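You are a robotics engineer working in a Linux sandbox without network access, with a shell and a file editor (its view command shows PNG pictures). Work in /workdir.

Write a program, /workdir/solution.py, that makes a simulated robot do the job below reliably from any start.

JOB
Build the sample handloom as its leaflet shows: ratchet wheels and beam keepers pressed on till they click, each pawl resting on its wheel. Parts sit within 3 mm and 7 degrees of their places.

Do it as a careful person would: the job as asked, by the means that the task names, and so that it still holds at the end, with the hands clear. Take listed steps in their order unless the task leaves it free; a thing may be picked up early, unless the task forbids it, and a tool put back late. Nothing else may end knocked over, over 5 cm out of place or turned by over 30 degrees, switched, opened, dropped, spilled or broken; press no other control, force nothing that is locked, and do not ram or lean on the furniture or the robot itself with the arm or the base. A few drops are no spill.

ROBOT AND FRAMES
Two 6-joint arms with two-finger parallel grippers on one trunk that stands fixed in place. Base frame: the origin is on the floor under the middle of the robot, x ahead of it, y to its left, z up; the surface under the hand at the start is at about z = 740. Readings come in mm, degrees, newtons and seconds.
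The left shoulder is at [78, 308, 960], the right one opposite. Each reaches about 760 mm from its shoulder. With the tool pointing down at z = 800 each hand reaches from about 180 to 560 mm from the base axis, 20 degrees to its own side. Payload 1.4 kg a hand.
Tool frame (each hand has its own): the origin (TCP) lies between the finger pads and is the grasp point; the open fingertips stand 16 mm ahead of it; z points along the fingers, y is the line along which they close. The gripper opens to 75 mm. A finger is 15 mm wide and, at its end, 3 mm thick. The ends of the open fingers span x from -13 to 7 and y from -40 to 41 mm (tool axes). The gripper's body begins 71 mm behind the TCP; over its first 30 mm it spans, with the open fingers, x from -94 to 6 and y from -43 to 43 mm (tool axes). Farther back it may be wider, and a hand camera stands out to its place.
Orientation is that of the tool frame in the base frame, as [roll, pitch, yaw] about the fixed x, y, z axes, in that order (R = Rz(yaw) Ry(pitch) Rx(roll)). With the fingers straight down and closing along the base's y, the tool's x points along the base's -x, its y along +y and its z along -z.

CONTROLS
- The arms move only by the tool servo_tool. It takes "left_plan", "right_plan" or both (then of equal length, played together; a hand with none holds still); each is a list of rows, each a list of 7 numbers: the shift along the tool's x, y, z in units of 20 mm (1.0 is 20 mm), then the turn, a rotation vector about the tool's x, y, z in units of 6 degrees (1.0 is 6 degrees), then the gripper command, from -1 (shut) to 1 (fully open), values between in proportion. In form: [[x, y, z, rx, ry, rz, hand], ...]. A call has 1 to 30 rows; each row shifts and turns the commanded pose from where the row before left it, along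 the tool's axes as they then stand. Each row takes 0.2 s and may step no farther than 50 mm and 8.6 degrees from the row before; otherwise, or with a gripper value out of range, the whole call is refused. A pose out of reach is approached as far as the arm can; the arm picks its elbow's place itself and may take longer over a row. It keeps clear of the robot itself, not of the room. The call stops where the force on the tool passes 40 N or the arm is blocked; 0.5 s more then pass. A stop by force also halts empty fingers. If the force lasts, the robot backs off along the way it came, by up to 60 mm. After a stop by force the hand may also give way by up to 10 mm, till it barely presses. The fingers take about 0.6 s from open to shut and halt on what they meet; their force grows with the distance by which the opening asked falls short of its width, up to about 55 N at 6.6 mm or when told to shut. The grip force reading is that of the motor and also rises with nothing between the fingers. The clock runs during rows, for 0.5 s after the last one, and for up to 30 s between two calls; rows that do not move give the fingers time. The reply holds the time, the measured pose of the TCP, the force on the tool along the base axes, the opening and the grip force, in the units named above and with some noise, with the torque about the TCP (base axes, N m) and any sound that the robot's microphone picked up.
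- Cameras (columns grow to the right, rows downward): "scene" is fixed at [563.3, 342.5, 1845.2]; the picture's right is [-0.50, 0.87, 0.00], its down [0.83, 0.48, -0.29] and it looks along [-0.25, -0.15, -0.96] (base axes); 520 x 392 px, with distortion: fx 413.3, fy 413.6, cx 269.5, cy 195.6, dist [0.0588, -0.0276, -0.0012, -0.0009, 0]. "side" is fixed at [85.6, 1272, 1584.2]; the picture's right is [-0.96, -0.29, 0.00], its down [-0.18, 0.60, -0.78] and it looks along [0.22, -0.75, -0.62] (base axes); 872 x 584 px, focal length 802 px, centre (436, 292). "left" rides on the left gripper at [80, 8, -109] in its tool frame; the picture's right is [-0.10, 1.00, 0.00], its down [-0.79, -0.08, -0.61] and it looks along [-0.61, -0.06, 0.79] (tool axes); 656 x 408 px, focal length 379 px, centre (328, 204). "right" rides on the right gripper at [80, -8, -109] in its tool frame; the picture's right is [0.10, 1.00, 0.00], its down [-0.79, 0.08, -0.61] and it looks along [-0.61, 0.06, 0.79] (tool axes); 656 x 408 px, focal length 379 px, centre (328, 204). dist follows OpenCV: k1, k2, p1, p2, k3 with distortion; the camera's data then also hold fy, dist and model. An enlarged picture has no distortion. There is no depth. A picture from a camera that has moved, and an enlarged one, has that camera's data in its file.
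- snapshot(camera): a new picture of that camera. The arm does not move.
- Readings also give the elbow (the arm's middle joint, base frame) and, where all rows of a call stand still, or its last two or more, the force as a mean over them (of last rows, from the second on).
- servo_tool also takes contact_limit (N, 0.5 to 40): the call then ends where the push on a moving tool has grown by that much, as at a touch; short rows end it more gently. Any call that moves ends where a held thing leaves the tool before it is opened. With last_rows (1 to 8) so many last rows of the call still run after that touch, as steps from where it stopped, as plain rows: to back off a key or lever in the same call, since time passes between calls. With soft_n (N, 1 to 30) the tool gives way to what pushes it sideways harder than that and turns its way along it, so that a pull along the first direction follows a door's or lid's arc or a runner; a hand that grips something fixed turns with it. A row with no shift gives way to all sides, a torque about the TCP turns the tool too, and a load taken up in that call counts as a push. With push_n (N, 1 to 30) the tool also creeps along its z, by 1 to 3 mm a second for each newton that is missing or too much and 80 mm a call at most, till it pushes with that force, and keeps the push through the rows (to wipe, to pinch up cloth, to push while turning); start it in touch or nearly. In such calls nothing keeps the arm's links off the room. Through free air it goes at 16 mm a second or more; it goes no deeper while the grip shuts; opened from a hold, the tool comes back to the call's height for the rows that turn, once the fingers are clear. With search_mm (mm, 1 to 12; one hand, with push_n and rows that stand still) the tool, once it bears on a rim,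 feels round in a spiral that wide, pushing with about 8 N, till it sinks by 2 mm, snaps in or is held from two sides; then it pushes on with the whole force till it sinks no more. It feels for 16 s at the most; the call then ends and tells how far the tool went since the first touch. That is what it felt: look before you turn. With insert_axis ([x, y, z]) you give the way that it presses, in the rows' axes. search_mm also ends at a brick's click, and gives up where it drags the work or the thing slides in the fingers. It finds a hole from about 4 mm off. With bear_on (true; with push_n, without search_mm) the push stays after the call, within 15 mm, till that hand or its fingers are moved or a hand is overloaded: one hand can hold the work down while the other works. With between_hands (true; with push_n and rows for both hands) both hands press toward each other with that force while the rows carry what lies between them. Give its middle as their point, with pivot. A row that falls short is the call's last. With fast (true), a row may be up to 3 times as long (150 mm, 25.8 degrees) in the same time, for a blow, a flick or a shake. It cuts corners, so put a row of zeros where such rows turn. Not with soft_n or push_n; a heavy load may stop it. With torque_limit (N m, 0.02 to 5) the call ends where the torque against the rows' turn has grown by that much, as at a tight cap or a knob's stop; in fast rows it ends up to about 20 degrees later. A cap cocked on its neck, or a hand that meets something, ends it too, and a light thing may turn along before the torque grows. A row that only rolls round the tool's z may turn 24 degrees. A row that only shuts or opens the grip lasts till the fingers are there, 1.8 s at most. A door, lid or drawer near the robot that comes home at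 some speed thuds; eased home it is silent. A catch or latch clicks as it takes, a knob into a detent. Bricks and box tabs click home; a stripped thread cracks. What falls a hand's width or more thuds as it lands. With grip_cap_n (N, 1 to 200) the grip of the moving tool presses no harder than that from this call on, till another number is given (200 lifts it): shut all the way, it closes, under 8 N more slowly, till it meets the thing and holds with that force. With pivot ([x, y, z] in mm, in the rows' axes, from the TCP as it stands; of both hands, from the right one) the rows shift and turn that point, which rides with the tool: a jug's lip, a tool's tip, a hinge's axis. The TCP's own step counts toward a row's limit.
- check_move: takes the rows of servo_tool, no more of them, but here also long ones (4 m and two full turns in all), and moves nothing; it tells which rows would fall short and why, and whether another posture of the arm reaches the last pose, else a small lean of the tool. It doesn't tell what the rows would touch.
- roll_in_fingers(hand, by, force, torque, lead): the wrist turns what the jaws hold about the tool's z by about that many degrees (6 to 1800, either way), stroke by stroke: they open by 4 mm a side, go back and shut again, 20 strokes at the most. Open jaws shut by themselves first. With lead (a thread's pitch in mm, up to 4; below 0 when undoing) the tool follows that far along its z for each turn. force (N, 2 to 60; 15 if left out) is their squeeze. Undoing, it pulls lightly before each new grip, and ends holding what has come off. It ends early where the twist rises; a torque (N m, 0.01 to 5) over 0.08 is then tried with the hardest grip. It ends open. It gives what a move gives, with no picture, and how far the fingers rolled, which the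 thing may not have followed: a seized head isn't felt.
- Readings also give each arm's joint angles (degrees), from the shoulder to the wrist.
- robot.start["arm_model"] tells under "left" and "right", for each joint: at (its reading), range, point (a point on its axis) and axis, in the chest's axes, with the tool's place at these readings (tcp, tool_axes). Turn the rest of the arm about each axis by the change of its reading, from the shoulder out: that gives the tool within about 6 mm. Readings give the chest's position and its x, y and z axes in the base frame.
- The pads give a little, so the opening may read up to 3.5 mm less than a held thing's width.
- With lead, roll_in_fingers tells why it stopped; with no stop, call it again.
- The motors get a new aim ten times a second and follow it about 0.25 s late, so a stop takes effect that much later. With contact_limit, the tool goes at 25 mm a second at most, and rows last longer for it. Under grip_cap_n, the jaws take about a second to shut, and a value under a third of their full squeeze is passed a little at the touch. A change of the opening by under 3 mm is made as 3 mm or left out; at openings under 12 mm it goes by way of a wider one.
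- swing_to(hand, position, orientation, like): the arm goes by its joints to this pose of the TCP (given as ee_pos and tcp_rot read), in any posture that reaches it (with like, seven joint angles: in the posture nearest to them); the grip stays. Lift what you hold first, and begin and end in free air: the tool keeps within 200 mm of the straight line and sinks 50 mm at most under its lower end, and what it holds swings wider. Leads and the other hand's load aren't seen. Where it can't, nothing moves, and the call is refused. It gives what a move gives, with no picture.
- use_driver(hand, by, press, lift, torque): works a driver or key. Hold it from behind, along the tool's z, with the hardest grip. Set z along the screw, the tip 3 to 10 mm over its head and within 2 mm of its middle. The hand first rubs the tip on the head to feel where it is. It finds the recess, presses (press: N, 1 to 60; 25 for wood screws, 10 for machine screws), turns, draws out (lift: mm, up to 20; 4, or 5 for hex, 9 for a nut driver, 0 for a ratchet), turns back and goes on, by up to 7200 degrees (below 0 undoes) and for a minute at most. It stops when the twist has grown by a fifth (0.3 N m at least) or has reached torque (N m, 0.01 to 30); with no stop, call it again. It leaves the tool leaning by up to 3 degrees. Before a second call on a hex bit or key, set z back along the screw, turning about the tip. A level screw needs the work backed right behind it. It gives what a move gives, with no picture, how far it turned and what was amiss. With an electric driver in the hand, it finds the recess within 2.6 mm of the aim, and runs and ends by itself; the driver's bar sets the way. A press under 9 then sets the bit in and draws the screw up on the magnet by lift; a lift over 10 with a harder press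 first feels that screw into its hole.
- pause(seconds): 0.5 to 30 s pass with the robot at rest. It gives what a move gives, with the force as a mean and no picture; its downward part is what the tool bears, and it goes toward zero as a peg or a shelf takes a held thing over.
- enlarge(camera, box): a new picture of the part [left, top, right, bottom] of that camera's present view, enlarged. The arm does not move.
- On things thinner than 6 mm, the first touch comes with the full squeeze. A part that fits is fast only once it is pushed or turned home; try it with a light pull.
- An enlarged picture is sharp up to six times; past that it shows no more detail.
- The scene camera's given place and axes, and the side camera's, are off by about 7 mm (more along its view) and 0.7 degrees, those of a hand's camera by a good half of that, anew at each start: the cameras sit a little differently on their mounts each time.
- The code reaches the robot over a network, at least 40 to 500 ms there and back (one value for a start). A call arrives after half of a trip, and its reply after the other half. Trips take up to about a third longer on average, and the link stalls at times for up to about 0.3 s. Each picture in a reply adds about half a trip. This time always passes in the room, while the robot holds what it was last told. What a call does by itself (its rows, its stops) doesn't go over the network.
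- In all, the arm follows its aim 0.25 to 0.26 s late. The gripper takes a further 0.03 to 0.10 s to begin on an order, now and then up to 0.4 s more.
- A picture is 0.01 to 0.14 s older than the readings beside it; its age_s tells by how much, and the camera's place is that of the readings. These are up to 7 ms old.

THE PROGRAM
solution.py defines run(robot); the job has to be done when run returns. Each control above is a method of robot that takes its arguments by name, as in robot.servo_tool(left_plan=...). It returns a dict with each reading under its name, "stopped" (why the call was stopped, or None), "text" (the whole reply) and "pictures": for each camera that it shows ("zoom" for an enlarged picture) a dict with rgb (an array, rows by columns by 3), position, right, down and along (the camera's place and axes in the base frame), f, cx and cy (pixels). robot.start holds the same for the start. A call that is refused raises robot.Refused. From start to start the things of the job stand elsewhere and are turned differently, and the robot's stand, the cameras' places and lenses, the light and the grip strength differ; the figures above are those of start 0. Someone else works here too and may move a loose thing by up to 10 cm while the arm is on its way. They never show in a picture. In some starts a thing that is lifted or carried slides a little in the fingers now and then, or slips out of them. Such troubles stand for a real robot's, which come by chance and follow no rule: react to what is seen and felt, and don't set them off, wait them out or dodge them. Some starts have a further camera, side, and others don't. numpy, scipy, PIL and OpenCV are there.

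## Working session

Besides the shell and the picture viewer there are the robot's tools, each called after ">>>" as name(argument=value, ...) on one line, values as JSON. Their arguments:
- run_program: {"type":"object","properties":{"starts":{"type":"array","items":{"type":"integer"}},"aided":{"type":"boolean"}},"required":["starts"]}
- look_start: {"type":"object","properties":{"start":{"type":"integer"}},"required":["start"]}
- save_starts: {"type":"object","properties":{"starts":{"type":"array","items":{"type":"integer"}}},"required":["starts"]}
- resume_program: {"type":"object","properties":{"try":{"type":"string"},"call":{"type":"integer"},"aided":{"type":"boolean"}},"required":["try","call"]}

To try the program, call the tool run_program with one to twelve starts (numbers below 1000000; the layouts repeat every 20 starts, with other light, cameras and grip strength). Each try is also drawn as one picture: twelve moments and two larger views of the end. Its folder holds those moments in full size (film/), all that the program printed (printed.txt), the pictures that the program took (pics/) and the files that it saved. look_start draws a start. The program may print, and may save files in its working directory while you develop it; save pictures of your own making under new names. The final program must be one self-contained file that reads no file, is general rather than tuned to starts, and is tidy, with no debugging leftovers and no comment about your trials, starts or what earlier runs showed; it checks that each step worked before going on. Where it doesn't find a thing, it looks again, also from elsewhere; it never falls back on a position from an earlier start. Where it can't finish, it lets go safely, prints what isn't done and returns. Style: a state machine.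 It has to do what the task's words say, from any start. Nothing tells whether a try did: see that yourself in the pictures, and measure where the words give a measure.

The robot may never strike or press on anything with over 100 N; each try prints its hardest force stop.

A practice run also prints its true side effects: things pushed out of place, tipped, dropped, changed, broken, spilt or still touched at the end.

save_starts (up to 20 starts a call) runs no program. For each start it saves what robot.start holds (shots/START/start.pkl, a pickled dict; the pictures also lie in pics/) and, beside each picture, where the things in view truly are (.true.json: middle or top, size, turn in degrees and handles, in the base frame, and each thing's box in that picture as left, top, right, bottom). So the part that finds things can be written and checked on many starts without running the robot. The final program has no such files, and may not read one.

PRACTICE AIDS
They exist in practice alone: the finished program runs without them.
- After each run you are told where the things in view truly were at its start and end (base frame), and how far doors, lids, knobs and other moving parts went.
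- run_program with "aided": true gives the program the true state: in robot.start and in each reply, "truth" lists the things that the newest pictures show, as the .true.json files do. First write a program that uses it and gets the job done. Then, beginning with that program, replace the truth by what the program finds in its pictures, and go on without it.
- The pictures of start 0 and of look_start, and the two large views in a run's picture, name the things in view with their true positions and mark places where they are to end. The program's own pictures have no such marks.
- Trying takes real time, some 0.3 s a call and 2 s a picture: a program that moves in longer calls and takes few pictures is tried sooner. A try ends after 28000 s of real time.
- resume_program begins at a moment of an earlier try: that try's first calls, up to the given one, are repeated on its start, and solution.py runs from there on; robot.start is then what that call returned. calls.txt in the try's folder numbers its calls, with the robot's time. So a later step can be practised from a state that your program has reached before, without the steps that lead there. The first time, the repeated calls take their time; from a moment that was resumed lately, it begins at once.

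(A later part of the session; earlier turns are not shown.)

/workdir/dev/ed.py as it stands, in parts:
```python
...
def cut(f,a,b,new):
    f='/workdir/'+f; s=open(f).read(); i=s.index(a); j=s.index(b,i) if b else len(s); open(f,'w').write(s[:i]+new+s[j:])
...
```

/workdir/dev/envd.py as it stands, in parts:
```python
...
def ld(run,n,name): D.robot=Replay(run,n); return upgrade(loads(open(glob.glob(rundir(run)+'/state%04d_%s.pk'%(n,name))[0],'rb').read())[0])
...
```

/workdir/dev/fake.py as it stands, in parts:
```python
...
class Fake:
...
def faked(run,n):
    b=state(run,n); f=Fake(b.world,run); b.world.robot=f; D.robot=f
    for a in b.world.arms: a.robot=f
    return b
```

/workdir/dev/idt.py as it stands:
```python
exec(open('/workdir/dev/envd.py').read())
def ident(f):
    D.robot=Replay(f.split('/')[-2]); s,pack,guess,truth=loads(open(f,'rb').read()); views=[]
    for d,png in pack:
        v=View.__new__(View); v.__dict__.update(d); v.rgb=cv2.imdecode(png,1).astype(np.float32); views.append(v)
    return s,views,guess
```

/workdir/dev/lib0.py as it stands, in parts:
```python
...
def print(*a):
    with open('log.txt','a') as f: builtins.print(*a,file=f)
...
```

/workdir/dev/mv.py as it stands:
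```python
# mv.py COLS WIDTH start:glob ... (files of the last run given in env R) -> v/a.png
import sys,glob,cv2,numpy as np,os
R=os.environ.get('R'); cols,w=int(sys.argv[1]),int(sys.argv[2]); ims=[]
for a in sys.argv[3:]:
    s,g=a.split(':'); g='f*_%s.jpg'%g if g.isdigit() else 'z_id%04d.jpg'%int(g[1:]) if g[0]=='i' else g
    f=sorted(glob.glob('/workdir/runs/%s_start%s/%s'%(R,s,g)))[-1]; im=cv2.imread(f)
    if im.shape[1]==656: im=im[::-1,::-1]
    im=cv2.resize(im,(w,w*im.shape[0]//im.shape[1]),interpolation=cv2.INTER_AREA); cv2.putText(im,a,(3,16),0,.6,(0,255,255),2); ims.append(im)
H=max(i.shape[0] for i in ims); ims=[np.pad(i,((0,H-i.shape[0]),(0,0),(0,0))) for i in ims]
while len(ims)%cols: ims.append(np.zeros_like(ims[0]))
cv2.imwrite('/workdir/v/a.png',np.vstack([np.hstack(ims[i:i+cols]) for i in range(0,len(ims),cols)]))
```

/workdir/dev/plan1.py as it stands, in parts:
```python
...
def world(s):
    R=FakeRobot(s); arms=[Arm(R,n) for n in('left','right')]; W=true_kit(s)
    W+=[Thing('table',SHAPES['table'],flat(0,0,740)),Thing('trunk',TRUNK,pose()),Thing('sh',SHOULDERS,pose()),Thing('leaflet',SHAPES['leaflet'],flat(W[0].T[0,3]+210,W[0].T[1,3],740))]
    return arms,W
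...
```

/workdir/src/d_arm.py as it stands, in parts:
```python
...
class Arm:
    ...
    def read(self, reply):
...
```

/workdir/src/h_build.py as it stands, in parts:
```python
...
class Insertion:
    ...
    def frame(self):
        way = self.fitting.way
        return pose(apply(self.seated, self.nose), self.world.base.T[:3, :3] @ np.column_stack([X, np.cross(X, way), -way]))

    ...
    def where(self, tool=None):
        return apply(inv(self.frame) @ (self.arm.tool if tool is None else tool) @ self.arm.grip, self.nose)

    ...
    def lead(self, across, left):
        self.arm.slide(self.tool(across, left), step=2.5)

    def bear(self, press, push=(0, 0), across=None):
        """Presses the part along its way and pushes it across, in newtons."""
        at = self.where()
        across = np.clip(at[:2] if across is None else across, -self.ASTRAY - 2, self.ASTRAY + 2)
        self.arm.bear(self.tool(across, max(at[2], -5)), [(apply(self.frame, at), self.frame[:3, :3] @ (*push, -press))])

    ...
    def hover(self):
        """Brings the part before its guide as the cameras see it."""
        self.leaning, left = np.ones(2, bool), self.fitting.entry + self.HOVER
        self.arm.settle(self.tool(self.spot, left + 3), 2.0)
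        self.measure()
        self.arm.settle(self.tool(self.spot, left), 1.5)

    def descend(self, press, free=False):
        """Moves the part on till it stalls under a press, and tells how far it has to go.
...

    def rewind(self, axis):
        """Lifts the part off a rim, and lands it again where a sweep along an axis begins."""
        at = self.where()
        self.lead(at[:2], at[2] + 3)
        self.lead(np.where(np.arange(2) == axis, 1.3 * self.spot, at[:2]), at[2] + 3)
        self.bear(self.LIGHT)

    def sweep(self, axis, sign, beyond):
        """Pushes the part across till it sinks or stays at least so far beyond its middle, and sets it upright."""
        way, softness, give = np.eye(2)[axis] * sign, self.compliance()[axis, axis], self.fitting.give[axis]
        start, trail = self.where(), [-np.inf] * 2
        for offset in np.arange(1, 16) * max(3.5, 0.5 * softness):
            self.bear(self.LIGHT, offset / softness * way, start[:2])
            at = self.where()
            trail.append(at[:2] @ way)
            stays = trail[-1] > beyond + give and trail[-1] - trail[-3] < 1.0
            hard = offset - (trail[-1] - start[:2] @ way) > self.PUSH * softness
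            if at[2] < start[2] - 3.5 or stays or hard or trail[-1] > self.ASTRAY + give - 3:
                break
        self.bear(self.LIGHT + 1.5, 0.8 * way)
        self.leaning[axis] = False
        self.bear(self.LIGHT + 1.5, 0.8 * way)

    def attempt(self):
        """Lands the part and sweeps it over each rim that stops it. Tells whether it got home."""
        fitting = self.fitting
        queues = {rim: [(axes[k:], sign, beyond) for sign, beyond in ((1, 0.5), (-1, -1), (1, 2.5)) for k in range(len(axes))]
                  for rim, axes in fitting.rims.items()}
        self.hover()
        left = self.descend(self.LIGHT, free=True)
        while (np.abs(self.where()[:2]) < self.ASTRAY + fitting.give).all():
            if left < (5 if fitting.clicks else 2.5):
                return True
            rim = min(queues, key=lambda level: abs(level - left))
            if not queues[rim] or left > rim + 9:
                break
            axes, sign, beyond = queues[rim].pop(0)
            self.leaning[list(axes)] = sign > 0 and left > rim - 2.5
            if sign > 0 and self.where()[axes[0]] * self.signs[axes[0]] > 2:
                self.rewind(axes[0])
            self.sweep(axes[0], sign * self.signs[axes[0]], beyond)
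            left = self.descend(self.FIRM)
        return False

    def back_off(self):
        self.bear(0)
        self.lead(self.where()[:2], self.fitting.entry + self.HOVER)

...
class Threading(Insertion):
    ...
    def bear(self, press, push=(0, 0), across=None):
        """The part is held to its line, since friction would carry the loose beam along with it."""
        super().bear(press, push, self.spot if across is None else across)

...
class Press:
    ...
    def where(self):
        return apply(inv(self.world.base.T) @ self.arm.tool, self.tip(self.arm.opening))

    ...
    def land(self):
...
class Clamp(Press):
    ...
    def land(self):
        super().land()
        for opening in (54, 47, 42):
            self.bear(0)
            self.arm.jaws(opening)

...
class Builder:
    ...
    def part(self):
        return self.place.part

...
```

```bash
cd /workdir && cat dev/ed.py | head -20; cat dev/debug.py
```

```text
def sub(f,a,b,n=1):
    f='/workdir/'+f; s=open(f).read(); assert s.count(a)>=1,(f,a); open(f,'w').write(s.replace(a,b) if n==0 else s.replace(a,b,n))
def cut(f,a,b,new):
    f='/workdir/'+f; s=open(f).read(); i=s.index(a); j=s.index(b,i) if b else len(s); open(f,'w').write(s[:i]+new+s[j:])
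A,B,C,D,E,F,G,H=['src/'+x+'.py' for x in 'a_geom b_models c_vision d_arm e_plan f_loom g_world h_build'.split()]

# ================================================================ DEV ONLY
import pickle, io, os, time, builtins, traceback, base64, zlib
np.set_printoptions(precision=1, suppress=True, linewidth=200)
_SH = dict(SHAPES); _SH.update(F0=FINGERS[0], F1=FINGERS[1], PALM=PALM, HAND=HAND, L0=LINKS[0], L1=LINKS[1], L2=LINKS[2], TRUNK=TRUNK, SHO=SHOULDERS)
_ID = {id(v): k for k, v in _SH.items()}
class D: n = 0; robot = None; t0 = time.time(); k = 0; builder = None; clock = 0; live = False; pic = 0
def log(*a):
    if not D.live: return builtins.print(*a)
    with open('log.txt', 'a') as f: builtins.print(D.n, *a, file=f)
class _P(pickle.Pickler):
    def persistent_id(s, o):
        if id(o) in _ID: return 'S' + _ID[id(o)]
        if isinstance(o, Spy): return 'robot'
        if isinstance(o, type) and globals().get(o.__name__) is o: return 'C' + o.__name__
class _U(pickle.Unpickler):
    def persistent_load(s, k): return D.robot if k == 'robot' else _SH[k[1:]] if k[0] == 'S' else globals()[k[1:]]
View.screens = []
def dumps(o):
    b = io.BytesIO(); _P(b, 2).dump(o); return zlib.compress(b.getvalue())
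def loads(b): return _U(io.BytesIO(zlib.decompress(b))).load()
def _slim(r): return {k: v for k, v in r.items() if k not in ('pictures', 'arm_model', 'truth')}
class Spy:
    def __init__(s, r): s.r = r; s.start = r.start; s.Refused = r.Refused; s.truth = r.start.get('truth')
    def __getattr__(s, name):
        f = getattr(s.r, name)
        def call(**kw):
            D.n += 1
            r = f(**kw)
            if r.get('truth'): s.truth = r['truth']
            if r.get('pictures'): D.pic = D.n; open('piclist.txt', 'a').write('%d\n' % D.n)
            D.clock = r.get('clock', D.clock)
            t = r.get('text', '')
            if r.get('stopped'): log('   STOPPED', r['stopped'])
            odd = [l for l in t.split('\n') if not l.startswith(('left_', 'right_', 'chest', 'left j', 'right j', 'clock'))]
            if odd and name == 'servo_tool': log('   TEXT', odd, {k: v for k, v in r.items() if not k.startswith(('left', 'right', 'chest', 'clock', 'text', 'pictures', 'truth'))})
            with open('calls.pk', 'ab') as o: pickle.dump((D.n, name, kw, _slim(r)), o)
            return r
        return call
_read = Arm.read
def _read2(s, r): _read(s, _slim(r))
Arm.read = _read2
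def overlay(fit, view, gamma=.7):
    im = np.ascontiguousarray((255 * (view.rgb[:, :, ::-1] / 255) ** gamma).astype(np.uint8))
    for m in fit.marks:
        if m.view is view:
            for p, t in zip(m.pixels, m.trust): cv2.circle(im, tuple(int(round(c * 16)) for c in p), 14, (0, 255, 0) if t > .55 else (0, 0, 255), -1, cv2.LINE_AA, 4)
    return im
_fit = Fit.__init__
def _fit2(s, views, things, scene, freedoms, *a, **k):
    before = {t: t.T for t in list(things) + list(views)}; t0 = time.time()
    _fit(s, views, things, scene, freedoms, *a, **k)
    D.fit = s
    if getattr(D, 'quiet', False): return
    def mv(t):
        p = apply(before[t], t.shape.middle) if isinstance(t, Thing) else before[t][:3, 3]
        d = untwist(t.T @ inv(before[t]), p); return '%s %.1f' % (d[:3], np.degrees(np.linalg.norm(d[3:])))
    D.k += 1; own = [f.members[0] for f in freedoms if len(f.members) == 1 and f.basis.shape[1] == 6]
    log('   fit', D.k, 'W' if len(a) > 1 and a[:2] == (64, 160) else '', 'sc %.0f' % s.score, 'cam', mv(views[0]), '|', ' | '.join('%s %.2f/%d %s' % (t.name, s.support[t], s.count[t], mv(t) if i < 2 or t in own else '') for i, t in enumerate([t for t in things if s.count[t] or t in own])), '%.1fs' % (time.time() - t0))
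    if D.live:
        for i, v in enumerate(views[::-1][:3 if len(views) < 4 and D.n > 33 else 1]): cv2.imwrite('f%04d_%d.jpg' % (D.k, D.pic - i), overlay(s, v), [1, 80])
    D.fit = s
Fit.__init__ = _fit2
_play = Arm.play
def _play2(s, qs, **k):
    ok = _play(s, qs, **k)
    if D.live:
        with open('joints.pk', 'ab') as o: pickle.dump((D.n, s.name, np.array(qs), s.q, s.force, k), o)
    return ok
Arm.play = _play2
_look = World.look
def _look2(s, *a, **k):
    if D.live: open('look%04d.pk' % (D.n + 1), 'wb').write(dumps((s, a, k)))
    return _look(s, *a, **k)
World.look = _look2
def _wrap(name):
    f = getattr(Builder, name)
    def state(s, *a, **k):
        if D.live:
            open('state%04d_%s.pk' % (D.n, name), 'wb').write(dumps((s, name, D.n, D.k)))
            log('==', name, getattr(getattr(s, 'place', None), 'kind', ''), 'clock %.0f real %.0f' % (D.clock, time.time() - D.t0))
            if STOP and STOP(s, name): raise KeyboardInterrupt
        try: return f(s, *a, **k)
        except Setback as e: log('   SETBACK', e); raise
        finally:
            if name == 'check' and s.part in s.world.built:
                w = s.world; log('   placed', *('%.1f' % v for v in apart(s.part.T, w.base.T @ w.built[s.part])))
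                log('   play', ' '.join('%s%s' % (t.name[:4], (inv(w.base.T) @ t.T)[:3, 3] - T[:3, 3]) for t, T in w.built.items() if D.fit.count.get(t, 0) > 30))
    state.__name__ = name
    setattr(Builder, name, state)
import re as _re, inspect as _in
for _n in STATES: _wrap(_n)
def run(robot):
    D.robot = Spy(robot); D.live = True; D.t0 = time.time()
    try:
        if RESUME:
            b, name, D.n, D.k = loads(base64.b64decode(RESUME))
            D.robot.start = dict(robot.start, pictures={c: dict(p, rgb=np.zeros(p['rgb'], np.uint8)) for c, p in CAMS.items()})
            for old, new in zip(sum(b.steps, []), sum(leaflet_steps(), [])): old.fitting, old.T, old.home, old.settling = new.fitting, new.T, new.home, new.settling
            for p in b.places:
                if p.done and p.kind == 'pawl': b.world.built[p.part] = min(p.home @ kind_of('pawl').alike, key=lambda T: apart(T, b.world.built[p.part])[1])
            for a in b.world.arms: a.__dict__.setdefault('squeeze', 200); a.__dict__.setdefault('width', a.opening)
            b.world.__dict__.setdefault('anchors', {t: t.T for t in b.world.holders})
            for p in b.places: p.__dict__.setdefault('fast', p.done); p.__dict__.setdefault('pressed', False)
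            for k, v in dict(setbacks=0, misses=[], rested=None, inspections=0, hauls=0).items(): b.__dict__.setdefault(k, v)
            if 'holding' not in b.__dict__:
                b.holding = next((l for l in [*b.legs, b.giving] if l and l.arm.load), None)
                if name not in ('insert', 'release'): b.insertion = None
            if getattr(b, 'insertion', None) and b.place: b.insertion.fitting = b.place.fitting
        else:
            b, name = Builder(D.robot), 'rise'
        D.builder = b
        if EXPERIMENT: EXPERIMENT(b, name)
        else: b.run(getattr(b, name))
    except KeyboardInterrupt: log('stopped on purpose')
    except Exception: log(traceback.format_exc()); builtins.print(traceback.format_exc()[-100:])
    log('END clock %.0f real %.0f' % (D.clock, time.time() - D.t0))
def true_of(name,near):
    ts=[t for t in (D.robot.truth or []) if name in t['name']]
    return min(ts,key=lambda t:np.linalg.norm(np.array(t['centre'])-near)) if ts else None
def show(I,tag='',truth=False):
    a=I.arm; R=inv(I.frame)@a.tool@a.grip@inv(I.seated)@I.frame; t=''
    if truth:
        a.robot.snapshot(camera=a.name); t=true_of(a.load.name.split()[-1],a.load.T[:3,3]); t=t and (t['centre'],t['foot_top_z'],t['yaw'],t['tilt'])
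    log(tag,'at',I.where(),'tilt',np.degrees(rotvec(R)),'F',a.force@I.frame[:3,:3],t)
def extra(a): return [l for l in a.reply['text'].split('\n') if not l.startswith(('left_','right_','chest','left j','right j'))]

def _trace(name, cls=Insertion):
    f = getattr(cls, name)
    def g(s, *a, **k):
        r = f(s, *a, **k)
        if name == 'lead': show(s, '      L')
        elif name == 'bear': show(s, '      B%.0f%s' % (a[0], np.array(a[1]) if len(a) > 1 else ''))
        elif name == 'measure': show(s, '    measure shift %s' % s.shift)
        elif name == 'hover': show(s, '    hover %s' % s.signs)
        elif name == 'attempt': log('    ATTEMPT', s.part.name, r)
        return r
    setattr(cls, name, g)
for _n in ('lead', 'bear', 'hover', 'measure', 'attempt'): _trace(_n)
_trace('attempt', Threading)
_cb = Press.bear
def _cb2(s, f):
    _cb(s, f); a = s.arm
    log('      C%d' % f, 'tip', s.where() - s.foothold, 'open', a.opening, 'F', a.force @ s.world.base.T[:3, :3], 'off %.0f %.1f' % apart(a.tool, a.aimed), a.clicked)
Press.bear = _cb2

def _tr(cls, name, fmt):
    f = getattr(cls, name)
    def g(s, *a, **k):
        r = f(s, *a, **k)
        if name == 'guesses': r = list(r)
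        log('   ' + name.upper(), fmt(s, r, *a)); return r
    setattr(cls, name, g)
_tr(Search, 'guesses', lambda s, r, v, c: (c, ['%.2f %s' % (x, T[:3, 3]) for x, T in sorted(r, key=lambda g: -g[0])[:1]]))
_tr(Search, 'examine', lambda s, r, g: ('%.2f' % r[0], 'from', g[:3, 3], 'to', r[1][:3, 3], 'up', r[1][2, :3].round(2).tolist()))
_tr(Builder, 'effort', lambda s, r, T: '%s %.0f %.1f' % (T[:2, 3], heading(T), r))
_tr(Planner, 'plan', lambda s, r, *a: '%s %.1f %s' % (s.part.name, r[0], [(l.arm.name, l.ending) for l in r[1]]))

_ident = Search.identify
def _ident2(s, views, guess):
    live, D.live, quiet = D.live, False, getattr(D, 'quiet', False)
    if live:
        pack = [(dict(v.__dict__, rgb=None), cv2.imencode('.png', v.rgb.round().astype(np.uint8))[1]) for v in views]
        open('ident%04d.pk' % D.n, 'wb').write(dumps((s, pack, guess, D.robot.truth)))
    D.quiet = True; t0 = time.time()
    try:
        r = _ident(s, views, guess); keep = s.part.T; s.polish(views, r[1]); s.part.T = keep
    finally: D.live, D.quiet = live, quiet
    if live:
        log('   ident %.0fs' % (time.time() - t0), [(int((m.trust > .55).sum()), len(m.trust)) for m in D.fit.marks])
        cv2.imwrite('z_id%04d.jpg' % D.n, np.hstack([cv2.resize(overlay(D.fit, v), (int(300 * v.size[0] / v.size[1]), 300)) for v in views]), [1, 80])
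    return r
Search.identify = _ident2
```

```bash
cd /workdir && cat dev/fake.py; cat dev/envd.py; cat dev/sum.sh; cat src/e_plan.py
```

```text
exec(open('/workdir/dev/envd.py').read())
class Fake:
    "perfect kinematics, the same pictures again and again: only good for finding exceptions"
    class Refused(Exception): pass
    def __init__(s,world,run):
        s.w=world; s.start=Replay(run).start; s.truth=None
        s.T={a.name:a.nominal@frames(a.aim[None])[3,0] for a in world.arms}; s.o={a.name:a.opening for a in world.arms}
    def servo_tool(s,**k):
        for h in s.T:
            for r in k.get(h+'_plan',[]):
                s.T[h]=s.T[h]@pose(np.array(r[:3])*20,rot(np.radians(np.array(r[3:6])*6))); s.o[h]=max((r[6]+1)*37.5,13)
        out={'stopped':None}
        for h,T in s.T.items(): out.update({h+'_ee_pos':T[:3,3],h+'_tcp_rot':Rotation.from_matrix(T[:3,:3]).as_euler('xyz',degrees=True),h+'_opening':s.o[h],h+'_contact_force':[0,0,0]})
        return out
    def snapshot(s,camera): return {'pictures':{camera:s.start['pictures'][camera]}}
    def enlarge(s,camera,box): return {'pictures':{'zoom':s.start['pictures'][camera]}}
def faked(run,n):
    b=state(run,n); f=Fake(b.world,run); b.world.robot=f; D.robot=f
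    for a in b.world.arms: a.robot=f
    return b
exec(open('/workdir/dev/env.py').read())
STATES=[];STOP=None
exec(compile(open('/workdir/dev/debug.py').read(),'debug','exec'))
def undist(p):
    Km=np.array([[p['f'],0,p['cx']-.5],[0,p.get('fy',p['f']),p['cy']-.5],[0,0,1]])
    q=dict(p); q['rgb']=cv2.undistort(p['rgb'],Km,np.array(p.get('dist',[0]*5)),None,K(p)); return q
def rundir(r): return glob.glob('/workdir/runs/%s*'%r)[0]
class Replay:
    "hands back the recorded pictures from call n on"
    def __init__(s,run,n=0):
        s.d=rundir(run); s.n=n; s.start={'pictures':{c:loadpic(None,sorted(glob.glob('/workdir/runs/*_start%s/pics/000_%s.png'%(s.d.split('start')[-1],c)))[0]) for c in('scene','left','right')}}
    def _next(s):
        ns=[int(x) for x in open(s.d+'/piclist.txt')]; fs=sorted([f for f in glob.glob(s.d+'/pics/*.png') if not os.path.basename(f).startswith('000_')],key=lambda f:int(os.path.basename(f).split('_')[0]))
        i=[k for k,n in enumerate(ns) if n>s.n][0]; s.n=ns[i]; f=fs[i-len(ns)]
        return {'pictures':{f.split('_')[-1][:-4]:loadpic(None,f)}}
    def snapshot(s,**k): return s._next()
    def enlarge(s,**k): return s._next()
def upgrade(b):
    b.world.__dict__.setdefault('anchors', {t: t.T for t in b.world.holders})
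    for p in b.places: p.__dict__.setdefault('fast', p.done); p.__dict__.setdefault('pressed', False)
    return b
def state(run,n):
    D.robot=Replay(run,n); f=sorted(glob.glob(rundir(run)+'/state%04d_*.pk'%n),key=os.path.getmtime)[0]; return upgrade(loads(open(f,'rb').read())[0])
def relook(run,n):
    D.robot=Replay(run,n-1); return loads(open(rundir(run)+'/look%04d.pk'%n,'rb').read())
def calls(run):
    out=[];f=open(rundir(run)+'/calls.pk','rb')
    try:
        while 1: out.append(pickle.load(f))
    except EOFError: return out
def stream(run,name):
    out=[];f=open(rundir(run)+'/'+name,'rb')
    try:
        while 1: out.append(pickle.load(f))
    except EOFError: return out
def ld(run,n,name): D.robot=Replay(run,n); return upgrade(loads(open(glob.glob(rundir(run)+'/state%04d_%s.pk'%(n,name))[0],'rb').read())[0])
def why(arm,things,tool,opening,away):
    for tag,T in (('at',tool),('back',tool@pose(-45*Z)),('away',shifted(tool,away))):
        q=arm.joints(T); s=''
        if np.isfinite(q).all():
            rs=sorted((Mover(arm,[t],opening).obstacles.room(arm.pieces([q],opening)[:-1])[0],t.name) for t in things)[:2]
            s='%s guard %.1f'%([(round(float(r),1),n) for r,n in rs],Mover.guard(arm,[q],opening)[0])
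        print('  ',tag,q,'%.1f'%strain(q),s)
#!/bin/bash
for d in /workdir/runs/$1_start*; do echo "-- ${d##*start}: $(grep -E 'ATTEMPT|placed|SETB|STOPP|Error' $d/log.txt | sed -E 's/ +/ /g; s/ATTEMPT //; s/(\.[0-9])[0-9]+/\1/g; s/ True/+/; s/ False/-/; s/^[0-9]+ placed/=/; s/ (side|beam)//' | cut -c1-90 | tr '\n' ';' | sed 's/;=/=/g' | cut -c1-${2:-700})"; done
# ---------------------------------------------------------------- planning

class Setback(Exception):
    """A step did not work out; the text says how."""


def sunk(shape, points):
    """For each set of points in a shape's frame: how far the nearest lies outside it, if that is near."""
    outside = np.maximum(shape.low - points, points - shape.high).max(-1)
    least = np.maximum(outside.min(1), Obstacles.NEAR)
    i, j = np.nonzero(outside < Obstacles.NEAR)
    if len(i):
        np.minimum.at(least, i, shape.depth(points[i, j]))
    return least


def gaps(shape, other, poses):
    """The room between two shapes, for each pose of the first in the frame of the other."""
    return np.minimum(sunk(other, apply(poses, shape.probes)), sunk(shape, apply(np.linalg.inv(poses), other.probes)))


class Obstacles:
    """Things that stand still while something moves."""

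    NEAR = 32.0

    def __init__(self, things):
        self.shapes = [t.shape for t in things]
        self.into = np.array([inv(t.T) for t in things])
        self.middles = np.array([apply(t.T, t.shape.middle) for t in things])
        self.lows, self.highs, self.reaches, self.berths = (
            np.array([getattr(s, a) for s in self.shapes]) for a in ('low', 'high', 'reach', 'berth'))

    def room(self, pieces, most=16.0):
        """For each row of the pieces' poses: the least room, less the berths, and at most most."""
        room = np.full(len(pieces[0][1]), most)
        for shape, poses in pieces:
            corners = apply(poses, list(itertools.product(*zip(shape.low, shape.high))))
            local = apply(self.into, corners.reshape(-1, 3)).reshape(len(self.shapes), -1, 8, 3)
            theirs = apply(np.linalg.inv(poses), self.middles)
            far = np.maximum(np.maximum(self.lows[:, None] - local.max(2), local.min(2) - self.highs[:, None]).max(-1),
                             (np.maximum(shape.low - theirs, theirs - shape.high).max(-1) - self.reaches).T)
            berths = self.berths + shape.berth
            for k in np.argsort(far.min(1)):
                rows = np.flatnonzero(far[k] - berths[k] < np.where(room > -3, room, -np.inf))
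                if len(rows):
                    room[rows] = np.minimum(room[rows], gaps(shape, self.shapes[k], self.into[k] @ poses[rows]) - berths[k])
        return room


class Mover:
    """An arm with its opening and its load, among obstacles. The robot itself guards its trunk by the readings."""

    GUARDED = Obstacles([Thing('trunk', TRUNK, pose())])

    def __init__(self, arm, things, opening, load=None, grip=None):
        self.arm, self.opening, self.load, self.grip = arm, opening, load, grip
        self.obstacles = Obstacles([t for t in things if t is not load])

    @classmethod
    def guard(cls, arm, qs, opening, most=16.0):
        return cls.GUARDED.room(hand_pieces(arm.nominal @ frames(np.asarray(qs))[3], opening), most + 3) - 3

    def room(self, qs, most=16.0):
        pieces = self.arm.pieces(qs, self.opening)
        loaded = [(self.load.shape, pieces[2][1] @ self.grip)] if self.load else []
        room = np.minimum(self.obstacles.room(pieces[:-2] + loaded, most), self.guard(self.arm, qs, self.opening, most))
        return np.minimum(room, self.obstacles.room([(s, T @ pose(90 * Z)) for s, T in pieces[-2:-1]], most))

    def steps(self, a, b, step, degrees):
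        """Rows from a to b by the joints, without a."""
        fine = np.linspace(a, b, 9)
        tools = frames(fine)[3]
        way = np.linalg.norm(np.diff(tools[:, :3, 3], axis=0), axis=1).max()
        turned = max(angle(A.T @ B) for A, B in zip(tools[:-1, :3, :3], tools[1:, :3, :3]))
        return np.linspace(a, b, 1 + max(1, math.ceil(8 * max(way / step, turned / degrees))))[1:]

    def route(self, start, goal, margin):
        """Corners of a way between two sets of joint angles that leaves a margin in mm, if one is found."""
        ends = self.room([start, goal])

        def free(a, b):
            qs = self.steps(a, b, 1.5 * margin + 2, 5)
            away = np.minimum(*(np.abs(qs - end).max(1) + 2 * room for end, room in zip((start, goal), ends)))
            needed = np.minimum(away / 2 - 1.5, margin)
            return all((self.room(qs[part], margin + 0.5) > needed[part]).all()
                       for part in (slice(len(qs) // 2, None, 5), slice(None)))

        if free(start, goal):
            return [start, goal]
        rng, trees = np.random.default_rng(1), ([[start]], [[goal]])
        for turn_number in range(250):
            grown, other = trees[turn_number % 2], trees[1 - turn_number % 2]
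            branch = grown[rng.integers(len(grown)) if turn_number > 12 else 0]
            q = branch[-1] + rng.uniform(0, 0.5) * (other[0][0] - branch[-1]) + rng.normal(size=6) * min(2 + turn_number / 3, 20)
            q = q + rng.uniform(0, 1) * np.array([0, -26, -6, 14, 0, 0])
            if turn_number < 4:
                q = self.arm.joints(shifted(self.arm.links(branch[-1])[3, 0], (120, 60)[turn_number // 2] * Z))
            q = np.clip(np.where(np.isfinite(q), q, branch[-1]), LOWEST, HIGHEST)
            if self.room([q])[0] > 0.7 * margin and free(branch[-1], q):
                grown.append(branch + [q])
                nearest = min(other, key=lambda b: np.abs(b[-1] - q).sum())
                if free(q, nearest[-1]):
                    corners = grown[-1] + nearest[::-1]
                    return self.straightened(corners if corners[0] is start else corners[::-1], free)
        return None

    @staticmethod
    def straightened(corners, free):
        kept, at = corners[:1], 0
        while at < len(corners) - 1:
            at = next(k for k in range(len(corners) - 1, at, -1) if k == at + 1 or free(corners[at], corners[k]))
            kept.append(corners[at])
        return kept

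    def rows(self, start, goal):
        corners = self.route(start, goal, 11.0) or self.route(start, goal, 5.0)
        if not corners:
            raise Setback('there is no free way for the arm')
        pace = (30, 6) if self.load else (42, 7.5)
        return np.vstack([self.steps(a, b, *pace) for a, b in zip(corners, corners[1:])])
```

```bash
cd /workdir && cat > dev/t.py <<'EOF'
exec(open('/workdir/dev/ed.py').read())
cut(H,"    def rewind(self, axis):","    def sweep(self",'''    def land(self, rim, across):
        """Lifts the part off a rim, and sets it down again at a place."""
        at, aim = self.where(), across
        top = max(at[2], rim) + 4
        self.lead(at[:2], top)
        for left in top - 1.5 * np.arange(4):
            self.lead(aim, left)
            aim = aim + np.clip(0.6 * (across - self.where()[:2]), -1.2, 1.2)

''')
cut(H,"    def attempt(self):\n        \"\"\"Lands the part and sweeps","    def back_off",'''    def sweeps(self, rim, axes):
        """Sweeps the part to and fro on a rim. After each sweep it yields how far the part has to go."""
        for k, ((sign, beyond), axis) in enumerate(itertools.product(((1, 0.5), (-1, -1), (1, 2.5)), axes)):
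            at, caught = self.where(), (np.arange(2) != axis) & (rim < max(self.fitting.rims))
            self.leaning[list(axes[axes.index(axis):])] = sign > 0 and at[2] > rim - 2.5
            across = np.where(caught, -0.5, 1) * self.spot
            if self.leaning[axis] and (at[axis] * self.signs[axis] > 2 if k else np.abs(at[:2] - across).max() > 3):
                self.land(rim, across)
                self.bear(self.LIGHT)
            self.sweep(axis, sign * self.signs[axis], beyond)
            yield self.descend(self.FIRM)

    def pecks(self, rim, axes):
        """Where a part cannot lean, it is set down again and again, a little to either side."""
        for step in (1.6, -3.2, 4.8, -6.4, 4.0, -1.6):
            self.shift = self.shift + step * self.frame[:3, axes[0]]
            self.land(rim, self.spot)
            yield self.descend(self.LIGHT, free=True)

    def attempt(self):
        """Lands the part and works it over each rim that stops it. Tells whether it got home."""
        fitting = self.fitting
        remedies = {rim: (self.sweeps if fitting.slant[axes[0]] else self.pecks)(rim, axes) for rim, axes in fitting.rims.items()}
        self.hover()
        left = self.descend(self.LIGHT, free=True)
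        while left > (5 if fitting.clicks else 2.5):
            rim = min(remedies, key=lambda level: abs(level - left))
            if left > rim + 9 or np.abs(self.where()[:2]).max() > 2 * self.ASTRAY:
                return False
            left = next(remedies[rim], np.inf)
        return (np.abs(self.where()[:2]) < self.ASTRAY + fitting.give).all()

''')
EOF
python3 dev/t.py && cat > dev/t.py <<'EOF'
exec(open('/workdir/dev/fake.py').read())
import glob
f=sorted(glob.glob('/workdir/runs/047_start32/state*_insert.pk')); print([x[-18:] for x in f])
for idx in (0,2,4,6,-2):
    n=int(f[idx].split('state')[-1][:4]); b=faked('047_start32',n); b=ld('047_start32',n,'insert'); fk=Fake(b.world,'047_start32'); b.world.robot=fk
    for a in b.world.arms: a.robot=fk
    I=b.insertion; I.measure=lambda:None
    w0=I.where
    for floor in I.fitting.rims:
        I.where=lambda tool=None,floor=floor:(w0(tool) if tool is not None else np.r_[w0()[:2],max(w0()[2],floor)])
        import io,contextlib
        with contextlib.redirect_stdout(io.StringIO()) as o:
            I.signs=np.ones(2); r=I.attempt(); I.back_off()
        print(I.part.name,floor,r,len(o.getvalue().split('\n')))
EOF
python3 dev/t.py 2>&1 | tail -20
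```

```text
['tate0038_insert.pk', 'tate0107_insert.pk', 'tate0166_insert.pk', 'tate0220_insert.pk', 'tate0284_insert.pk', 'tate0397_insert.pk', 'tate0702_insert.pk', 'tate0752_insert.pk', 'tate0828_insert.pk', 'tate0951_insert.pk', 'tate1100_insert.pk', 'tate1181_insert.pk', 'tate1290_insert.pk', 'tate1390_insert.pk', 'tate1477_insert.pk', 'tate1544_insert.pk', 'tate1598_insert.pk', 'tate1735_insert.pk']
plain side 14 False 23
plain side 7 False 29
post 17 False 24
rail 36 False 66
rail 18 False 43
cloth beam 41 False 60
cloth beam 30 False 64
heddle 74 False 25
heddle 67 False 27
```

```bash
cd /workdir && ls -d runs/*_start0 runs/*_start20 | tr '\n' ' '; cat dev/x10.py; for r in 032 033 034 035 036 037 045; do echo "## $r"; [ -f runs/${r}_start0/log.txt ] && grep -E "==|SETB|EXAM" runs/${r}_start0/log.txt | awk '{print $1,$3,$4}' | tr '\n' ';' | cut -c1-400; echo; done
```

```text
runs/005_start0 runs/006_start0 runs/007_start0 runs/008_start0 runs/009_start0 runs/017_start0 runs/018_start0 runs/019_start0 runs/020_start0 runs/021_start0 runs/022_start0 runs/023_start0 runs/024_start0 runs/025_start0 runs/026_start0 runs/027_start0 runs/028_start0 runs/029_start0 runs/030_start0 runs/031_start0 runs/032_start0 runs/033_start0 runs/034_start0 runs/035_start0 runs/036_start0 runs/037_start0 runs/038_start0 runs/039_start0 runs/040_start0 runs/041_start0 runs/042_start0 runs/043_start0 runs/047_start20 def drive(b, st, until, most=3):
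    while st and st.__name__ not in until:
        try: st = st()
        except Setback as e:
            b.setbacks += 1; st = b.recover
            if b.setbacks > most: return None
    return st
def EXPERIMENT(b, name):
    if not drive(b, b.rise, ('choose',)): return
    w = b.world; tray = w.named('fittings tray')[0]
    view = w.zoomed('scene', w.overhead, apply(tray.T, (0, -98, 30)), 280)
    fit = Fit([view], w.riders(tray), w.things + w.bodies(), [w.sliding(tray, 3, 1)], 24)
    log('KEEPERS', ['%.2f' % fit.support[k] for k in w.named('keeper')])
    k = min(w.named('keeper'), key=fit.support.get)
    if fit.support[k] > 0.62: return
    b.place = b.steps[3][3]; b.place.part = k; b.setbacks = 0
    st = drive(b, b.plan, ('carry',))
    log('RESULT', st and st.__name__, b.setbacks)
## 032
904 choose wheel;904 plan keeper;904 spot keeper;910 grasp keeper;917 weigh keeper;918 plan keeper;918 put_down keeper;927 plan keeper;927 spot keeper;936 grasp keeper;943 weigh keeper;944 plan keeper;944 carry keeper;947 insert keeper;966 release keeper;969 check keeper;972 choose keeper;972 plan keeper;972 spot keeper;979 grasp keeper;987 weigh keeper;988 plan keeper;988 carry keeper;990 insert 

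## 033
1015 choose keeper;1015 plan keeper;1015 spot keeper;1021 grasp keeper;1027 weigh keeper;1028 plan keeper;1028 carry keeper;1031 insert keeper;1094 the right;

## 034

## 035
1089 release keeper;1092 press keeper;1111 check keeper;1113 choose keeper;1113 plan pawl;1113 no way;

## 036
1113 choose keeper;1113 plan pawl;1113 spot pawl;1121 grasp pawl;1131 the fingers;

## 037

## 045
```

```bash
cd /workdir && grep -E "==|SETB|EXAM|PLAN" runs/047_start20/log.txt | tail -22 | cut -c1-150; cat dev/kp.py | head -30
```

```text
565 == spot wheel clock 752 real 715
572 == grasp wheel clock 761 real 723
579 == weigh wheel clock 770 real 728
580 == plan wheel clock 770 real 729
580    PLAN wheel inf []
580    SETBACK there is no way to bring the wheel to its place
580 == recover wheel clock 770 real 730
587 == weigh wheel clock 775 real 736
588 == plan wheel clock 775 real 737
588    PLAN wheel inf []
588    SETBACK there is no way to bring the wheel to its place
588 == recover wheel clock 775 real 737
595 == weigh wheel clock 781 real 744
596 == plan wheel clock 781 real 744
596    PLAN wheel inf []
596    SETBACK there is no way to bring the wheel to its place
596 == recover wheel clock 781 real 745
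603 == weigh wheel clock 786 real 751
604 == plan wheel clock 786 real 751
604    PLAN wheel inf []
604    SETBACK there is no way to bring the wheel to its place
604 == recover wheel clock 786 real 752
exec(open('/workdir/dev/idt.py').read())
D.quiet=True
def late(b):
    w=b.world
    for p in b.places:
        if p.kind=='keeper': break
        p.part=next(t for t in w.named(p.kind) if t not in w.built); w.build_in(p.part,p.home); p.done=True
def keeperstate(st):
    d=rundir('045_start%d'%st); fs=sorted(glob.glob(d+'/state*_plan.pk'))
    if st==15:
        b=state('045_start15',int(fs[0][-12:-8])); s,views,guess=ident(d+'/ident0077.pk'); sc,b.part.T=_ident(s,views,guess); print(sc)
    else: b=loads(open(fs[1],'rb').read())[0]
    late(b); return b
```

```bash
cd /workdir && for r in 028 029 030 031; do echo "## $r"; grep -E "==|SETB|EXAM" runs/${r}_start0/log.txt | awk '{print $1,$3,$4}' | tr '\n' ';' | cut -c1-500; echo; done; ls runs/029_start0 | tr '\n' ' ' | cut -c1-900; python3 - <<'EOF'
import json
t=json.load(open('/workdir/shots/0/pics/000_scene.true.json')) if __import__('os').path.exists('/workdir/shots/0/pics/000_scene.true.json') else None
print(type(t))
for x in (t if isinstance(t,list) else t.get('things',[])): print(x.get('name'),x.get('centre') or x.get('middle'),x.get('yaw'))
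EOF
```

```text
## 028

## 029

## 030
778 release wheel;781 press wheel;817 check wheel;820 choose wheel;820 plan wheel;820 spot wheel;827 grasp wheel;834 weigh wheel;835 plan wheel;835 offer wheel;837 spot wheel;844 grasp wheel;853 weigh wheel;854 plan wheel;854 carry wheel;858 insert wheel;874 release wheel;877 press wheel;917 check wheel;920 the wheel;

## 031
877 press wheel;901 check wheel;904 choose wheel;904 plan keeper;904 spot keeper;910 grasp keeper;915 the fingers;

calls.pk calls.txt f0103_785.jpg film film.png joints.pk log.txt look0785.pk piclist.txt pics printed.txt solution.py z_a_left.jpg z_a_right.jpg z_c_left.jpg z_c_right.jpg z_d_left.jpg z_d_right.jpg 
<class 'dict'>
loom base [345.0, 172.0, 751.0] -89.0
pinned loom side [328.0, 560.0, 801.0] 3.0
cross rail [330.0, 512.0, 771.0] 3.0
cloth beam [358.0, -59.0, 772.0] -93.0
pawl [380.0, -223.0, 751.0] -3.0
heddle post [215.0, 397.0, 804.0] -87.0
plain loom side [325.0, 614.0, 801.0] 3.0
cross rail [333.0, 470.0, 771.0] 3.0
warp beam [355.0, -123.0, 772.0] -93.0
pawl [458.0, -227.0, 751.0] -3.0
heddle post [459.0, 411.0, 804.0] -87.0
heddle [335.0, 428.0, 794.0] 3.0
sample shuttle [352.0, -171.0, 755.0] -93.0
beam keeper [201.0, -278.0, 760.0] 171.0
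beam keeper [312.0, -267.0, 764.0] -3.0
beam keeper [356.0, -289.0, 765.0] -3.0
```

```bash
cd /workdir && grep -E "==|SETB|EXAM|fit|ATT" runs/032_start0/log.txt | sed -n '12,60p' | cut -c1-170; cat runs/032_start0/printed.txt | tail; ls runs/032_start0 | tr '\n' ' ' | cut -c1-1200
```

```text
927 == plan keeper clock 1180 real 27
927 == spot keeper clock 1180 real 27
931    fit 120 sc 124 cam [ 0.6  1.6 -0.9] 0.5 | keeper 1.00/78 [-1.7 -1.8 -0.2] 1.0 | fittings tray 0.64/107 [ 0.3 -0.8  0. ] 0.2 | base 1.00/141  | plain side 0.57/49  
936    fit 121 sc 114 cam [ 0.5  0.8 -0.7] 0.6 | keeper 1.00/80 [-0.1  0.  -0.2] 0.6 | fittings tray 0.63/123 [-0.2 -0.1  0. ] 0.0 | base 0.99/135  | plain side 0.95/37  
936 == grasp keeper clock 1197 real 34
943 == weigh keeper clock 1205 real 38
944    fit 122 sc 110 cam [ 0.6  1.  -1.3] 0.3 | fittings tray 0.66/151 [ 0.1 -0.2  0. ] 0.0 | base 0.99/142 [-0.4 -0.3  0. ] 0.1 | plain side 0.93/29  | rail 1.00/27  | 
944 == plan keeper clock 1205 real 38
944 == carry keeper clock 1205 real 39
946    fit 123 sc 204 cam [-1.5 -0.1  0.4] 0.1 | fittings tray 1.00/6 [-0.1 -0.5  0. ] 0.1 | base 0.83/42 [1.  0.7 0. ] 0.2 | plain side 0.95/78  | pinned side 0.77/82  |
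947 == insert keeper clock 1218 real 50
951    fit 124 sc 576 cam [0.2 0.7 0.9] 0.4 | fittings tray 0.00/1 [-0.  -0.1  0. ] 0.0 | base 0.79/109 [0.5 0.6 0. ] 0.1 | frame tray 0.93/110  | plain side 0.94/88  | p
964     ATTEMPT keeper True
966 == release keeper clock 1236 real 70
969 == check keeper clock 1241 real 73
972    fit 125 sc 618 cam [ 0.   0.3 -0.6] 0.2 | keeper 0.79/192 [-1.4 -0.1 -0.2] 1.4 | fittings tray 1.00/6 [-0.1 -0.6  0. ] 0.1 | base 0.63/189  | frame tray 0.90/162  
972 == choose keeper clock 1241 real 76
972 == plan keeper clock 1241 real 76
972 == spot keeper clock 1241 real 77
976    fit 126 sc 61 cam [-5.5 -0.  -0.4] 0.3 | keeper 1.00/73 [ 2.6 -0.3 -0.6] 1.4 | fittings tray 0.78/165 [ 1.4 -0.1  0. ] 0.1 0.1s
979    fit 127 sc 64 cam [ 0.2 -0.2 -0.1] 0.2 | keeper 1.00/77 [ 0.3  0.3 -0.5] 0.8 | fittings tray 0.73/165 [-0.1  0.3  0. ] 0.1 0.2s
979 == grasp keeper clock 1257 real 83
987 == weigh keeper clock 1266 real 89
988    fit 128 sc 48 cam [ 0.5  0.3 -0.3] 0.1 | fittings tray 0.53/165 [-0.1 -0.1  0. ] 0.1 | keeper 0.83/72 [ 2.9  0.5 -0.8] 2.8 0.1s
988 == plan keeper clock 1266 real 89
988 == carry keeper clock 1266 real 90
990    fit 129 sc 267 cam [-0.2 -2.  -1.2] 0.2 | base 0.65/65 [-0.2  1.3  0. ] 0.1 | frame tray 0.50/2 [ 0.  -0.1  0. ] 0.0 | plain side 0.94/121  | pinned side 0.78/130 
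990 == insert keeper clock 1270 real 94
994    fit 130 sc 490 cam [-2.2 -1.9 -0.2] 0.2 | fittings tray 0.76/158 [-0.8  1.8  0. ] 0.3 | base 0.73/132 [ 0.1 -1.5  0. ] 0.0 | frame tray 0.77/26  | plain side 0.94/
1008     ATTEMPT keeper True
1010 == release keeper clock 1294 real 109
1013 == check keeper clock 1300 real 112
1015    fit 131 sc 489 cam [-0.8  1.3  0. ] 0.2 | keeper 0.90/73 [-1.5  0.4 -1.2] 1.1 | fittings tray 0.80/159 [-0.1 -0.1  0. ] 0.1 | base 0.66/159  | frame tray 0.91/11 
1015 == choose keeper clock 1300 real 114
1015 == plan keeper clock 1300 real 114
1015 == spot keeper clock 1300 real 117
1018    fit 132 sc 61 cam [-2.6  1.1 -0.6] 0.4 | keeper 0.99/74 [ 4.   0.1 -0.5] 0.3 | fittings tray 0.77/162 [ 1.  -0.9  0. ] 0.3 0.1s
1021    fit 133 sc 65 cam [ 0.7 -0.3 -0.1] 0.1 | keeper 0.99/75 [ 0.3  0.1 -0.3] 0.3 | fittings tray 0.78/162 [-0.2  0.2  0. ] 0.0 0.1s
1021 == grasp keeper clock 1310 real 121
1027 == weigh keeper clock 1318 real 124
1028    fit 134 sc 34 cam [-0.4 -0.6  0.8] 0.3 | fittings tray 0.42/163 [0.1 0.1 0. ] 0.3 | keeper 0.89/45 [ 1.9 -0.  -0.1] 0.3 0.1s
1028 == plan keeper clock 1318 real 126
1028 == put_down keeper clock 1318 real 127
1030    fit 135 sc 11 cam [ 0.4  0.4 -0. ] 0.0 | fittings tray 0.03/160 [-0.1 -0.2  0. ] 0.0 | keeper 0.45/53 [ 1.4 -0.1 -0.7] 0.5 0.1s
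1032    SETBACK the right arm was stopped: stopped in row 4 (right hand): the arm was blocked; the commanded pose is now the measured one
ped: stopped in row 4 (right hand): the arm was blocked; the commanded pose is now the measured one

calls.pk calls.txt f0116_908.jpg f0117_910.jpg f0118_918.jpg f0119_920.jpg f0120_931.jpg f0121_936.jpg f0122_944.jpg f0123_946.jpg f0124_949.jpg f0124_950.jpg f0124_951.jpg f0125_970.jpg f0125_971.jpg f0125_972.jpg f0126_976.jpg f0127_979.jpg f0128_988.jpg f0129_990.jpg f0130_993.jpg f0130_994.jpg f0131_1014.jpg f0131_1015.jpg f0132_1018.jpg f0133_1021.jpg f0134_1028.jpg f0135_1030.jpg film film.png joints.pk log.txt look0908.pk look0910.pk look0918.pk look0920.pk look0931.pk look0936.pk look0944.pk look0946.pk look0949.pk look0970.pk look0976.pk look0979.pk look0988.pk look0990.pk look0993.pk look1014.pk look1018.pk look1021.pk look1028.pk look1030.pk piclist.txt pics printed.txt solution.py state0904_choose.pk state0904_plan.pk state0904_spot.pk state0910_grasp.pk state0917_weigh.pk state0918_plan.pk state0918_put_down.pk state0927_plan.pk state0927_spot.pk state0936_grasp.pk state0943_weigh.pk state0944_carry.pk state0944_plan.pk state0947_insert.pk state0966_release.pk state0969_check.pk state0972_choose.pk state0972_plan.pk state0972_spot.pk state0979_grasp.pk state0987_weigh.pk state0988_carry.pk state0988_plan.pk state0990_insert.pk state1010_release.pk state1013_check.pk st
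```

```bash
cd /workdir && R=032 python3 dev/mv.py 2 640 0:1021 0:1028 2>&1 | tail -2; ls runs/032_start0/film; python3 - <<'EOF'
import cv2,numpy as np,glob
d='/workdir/runs/032_start0/'
ims=[cv2.imread(d+f) for f in ('f0133_1021.jpg','f0134_1028.jpg','f0135_1030.jpg')]+[cv2.imread(sorted(glob.glob(d+'film/*.png'))[-1])]
ims=[cv2.resize(i,(656,408)) for i in ims]
cv2.imwrite('/workdir/v/a.png',np.vstack([np.hstack(ims[:2]),np.hstack(ims[2:])]))
EOF
```

```text
00_1105s.png
01_1105s.png
02_1164s.png
03_1164s.png
04_1164s.png
05_1225s.png
06_1225s.png
07_1290s.png
08_1290s.png
09_1290s.png
10_1327s.png
11_1327s.png
```

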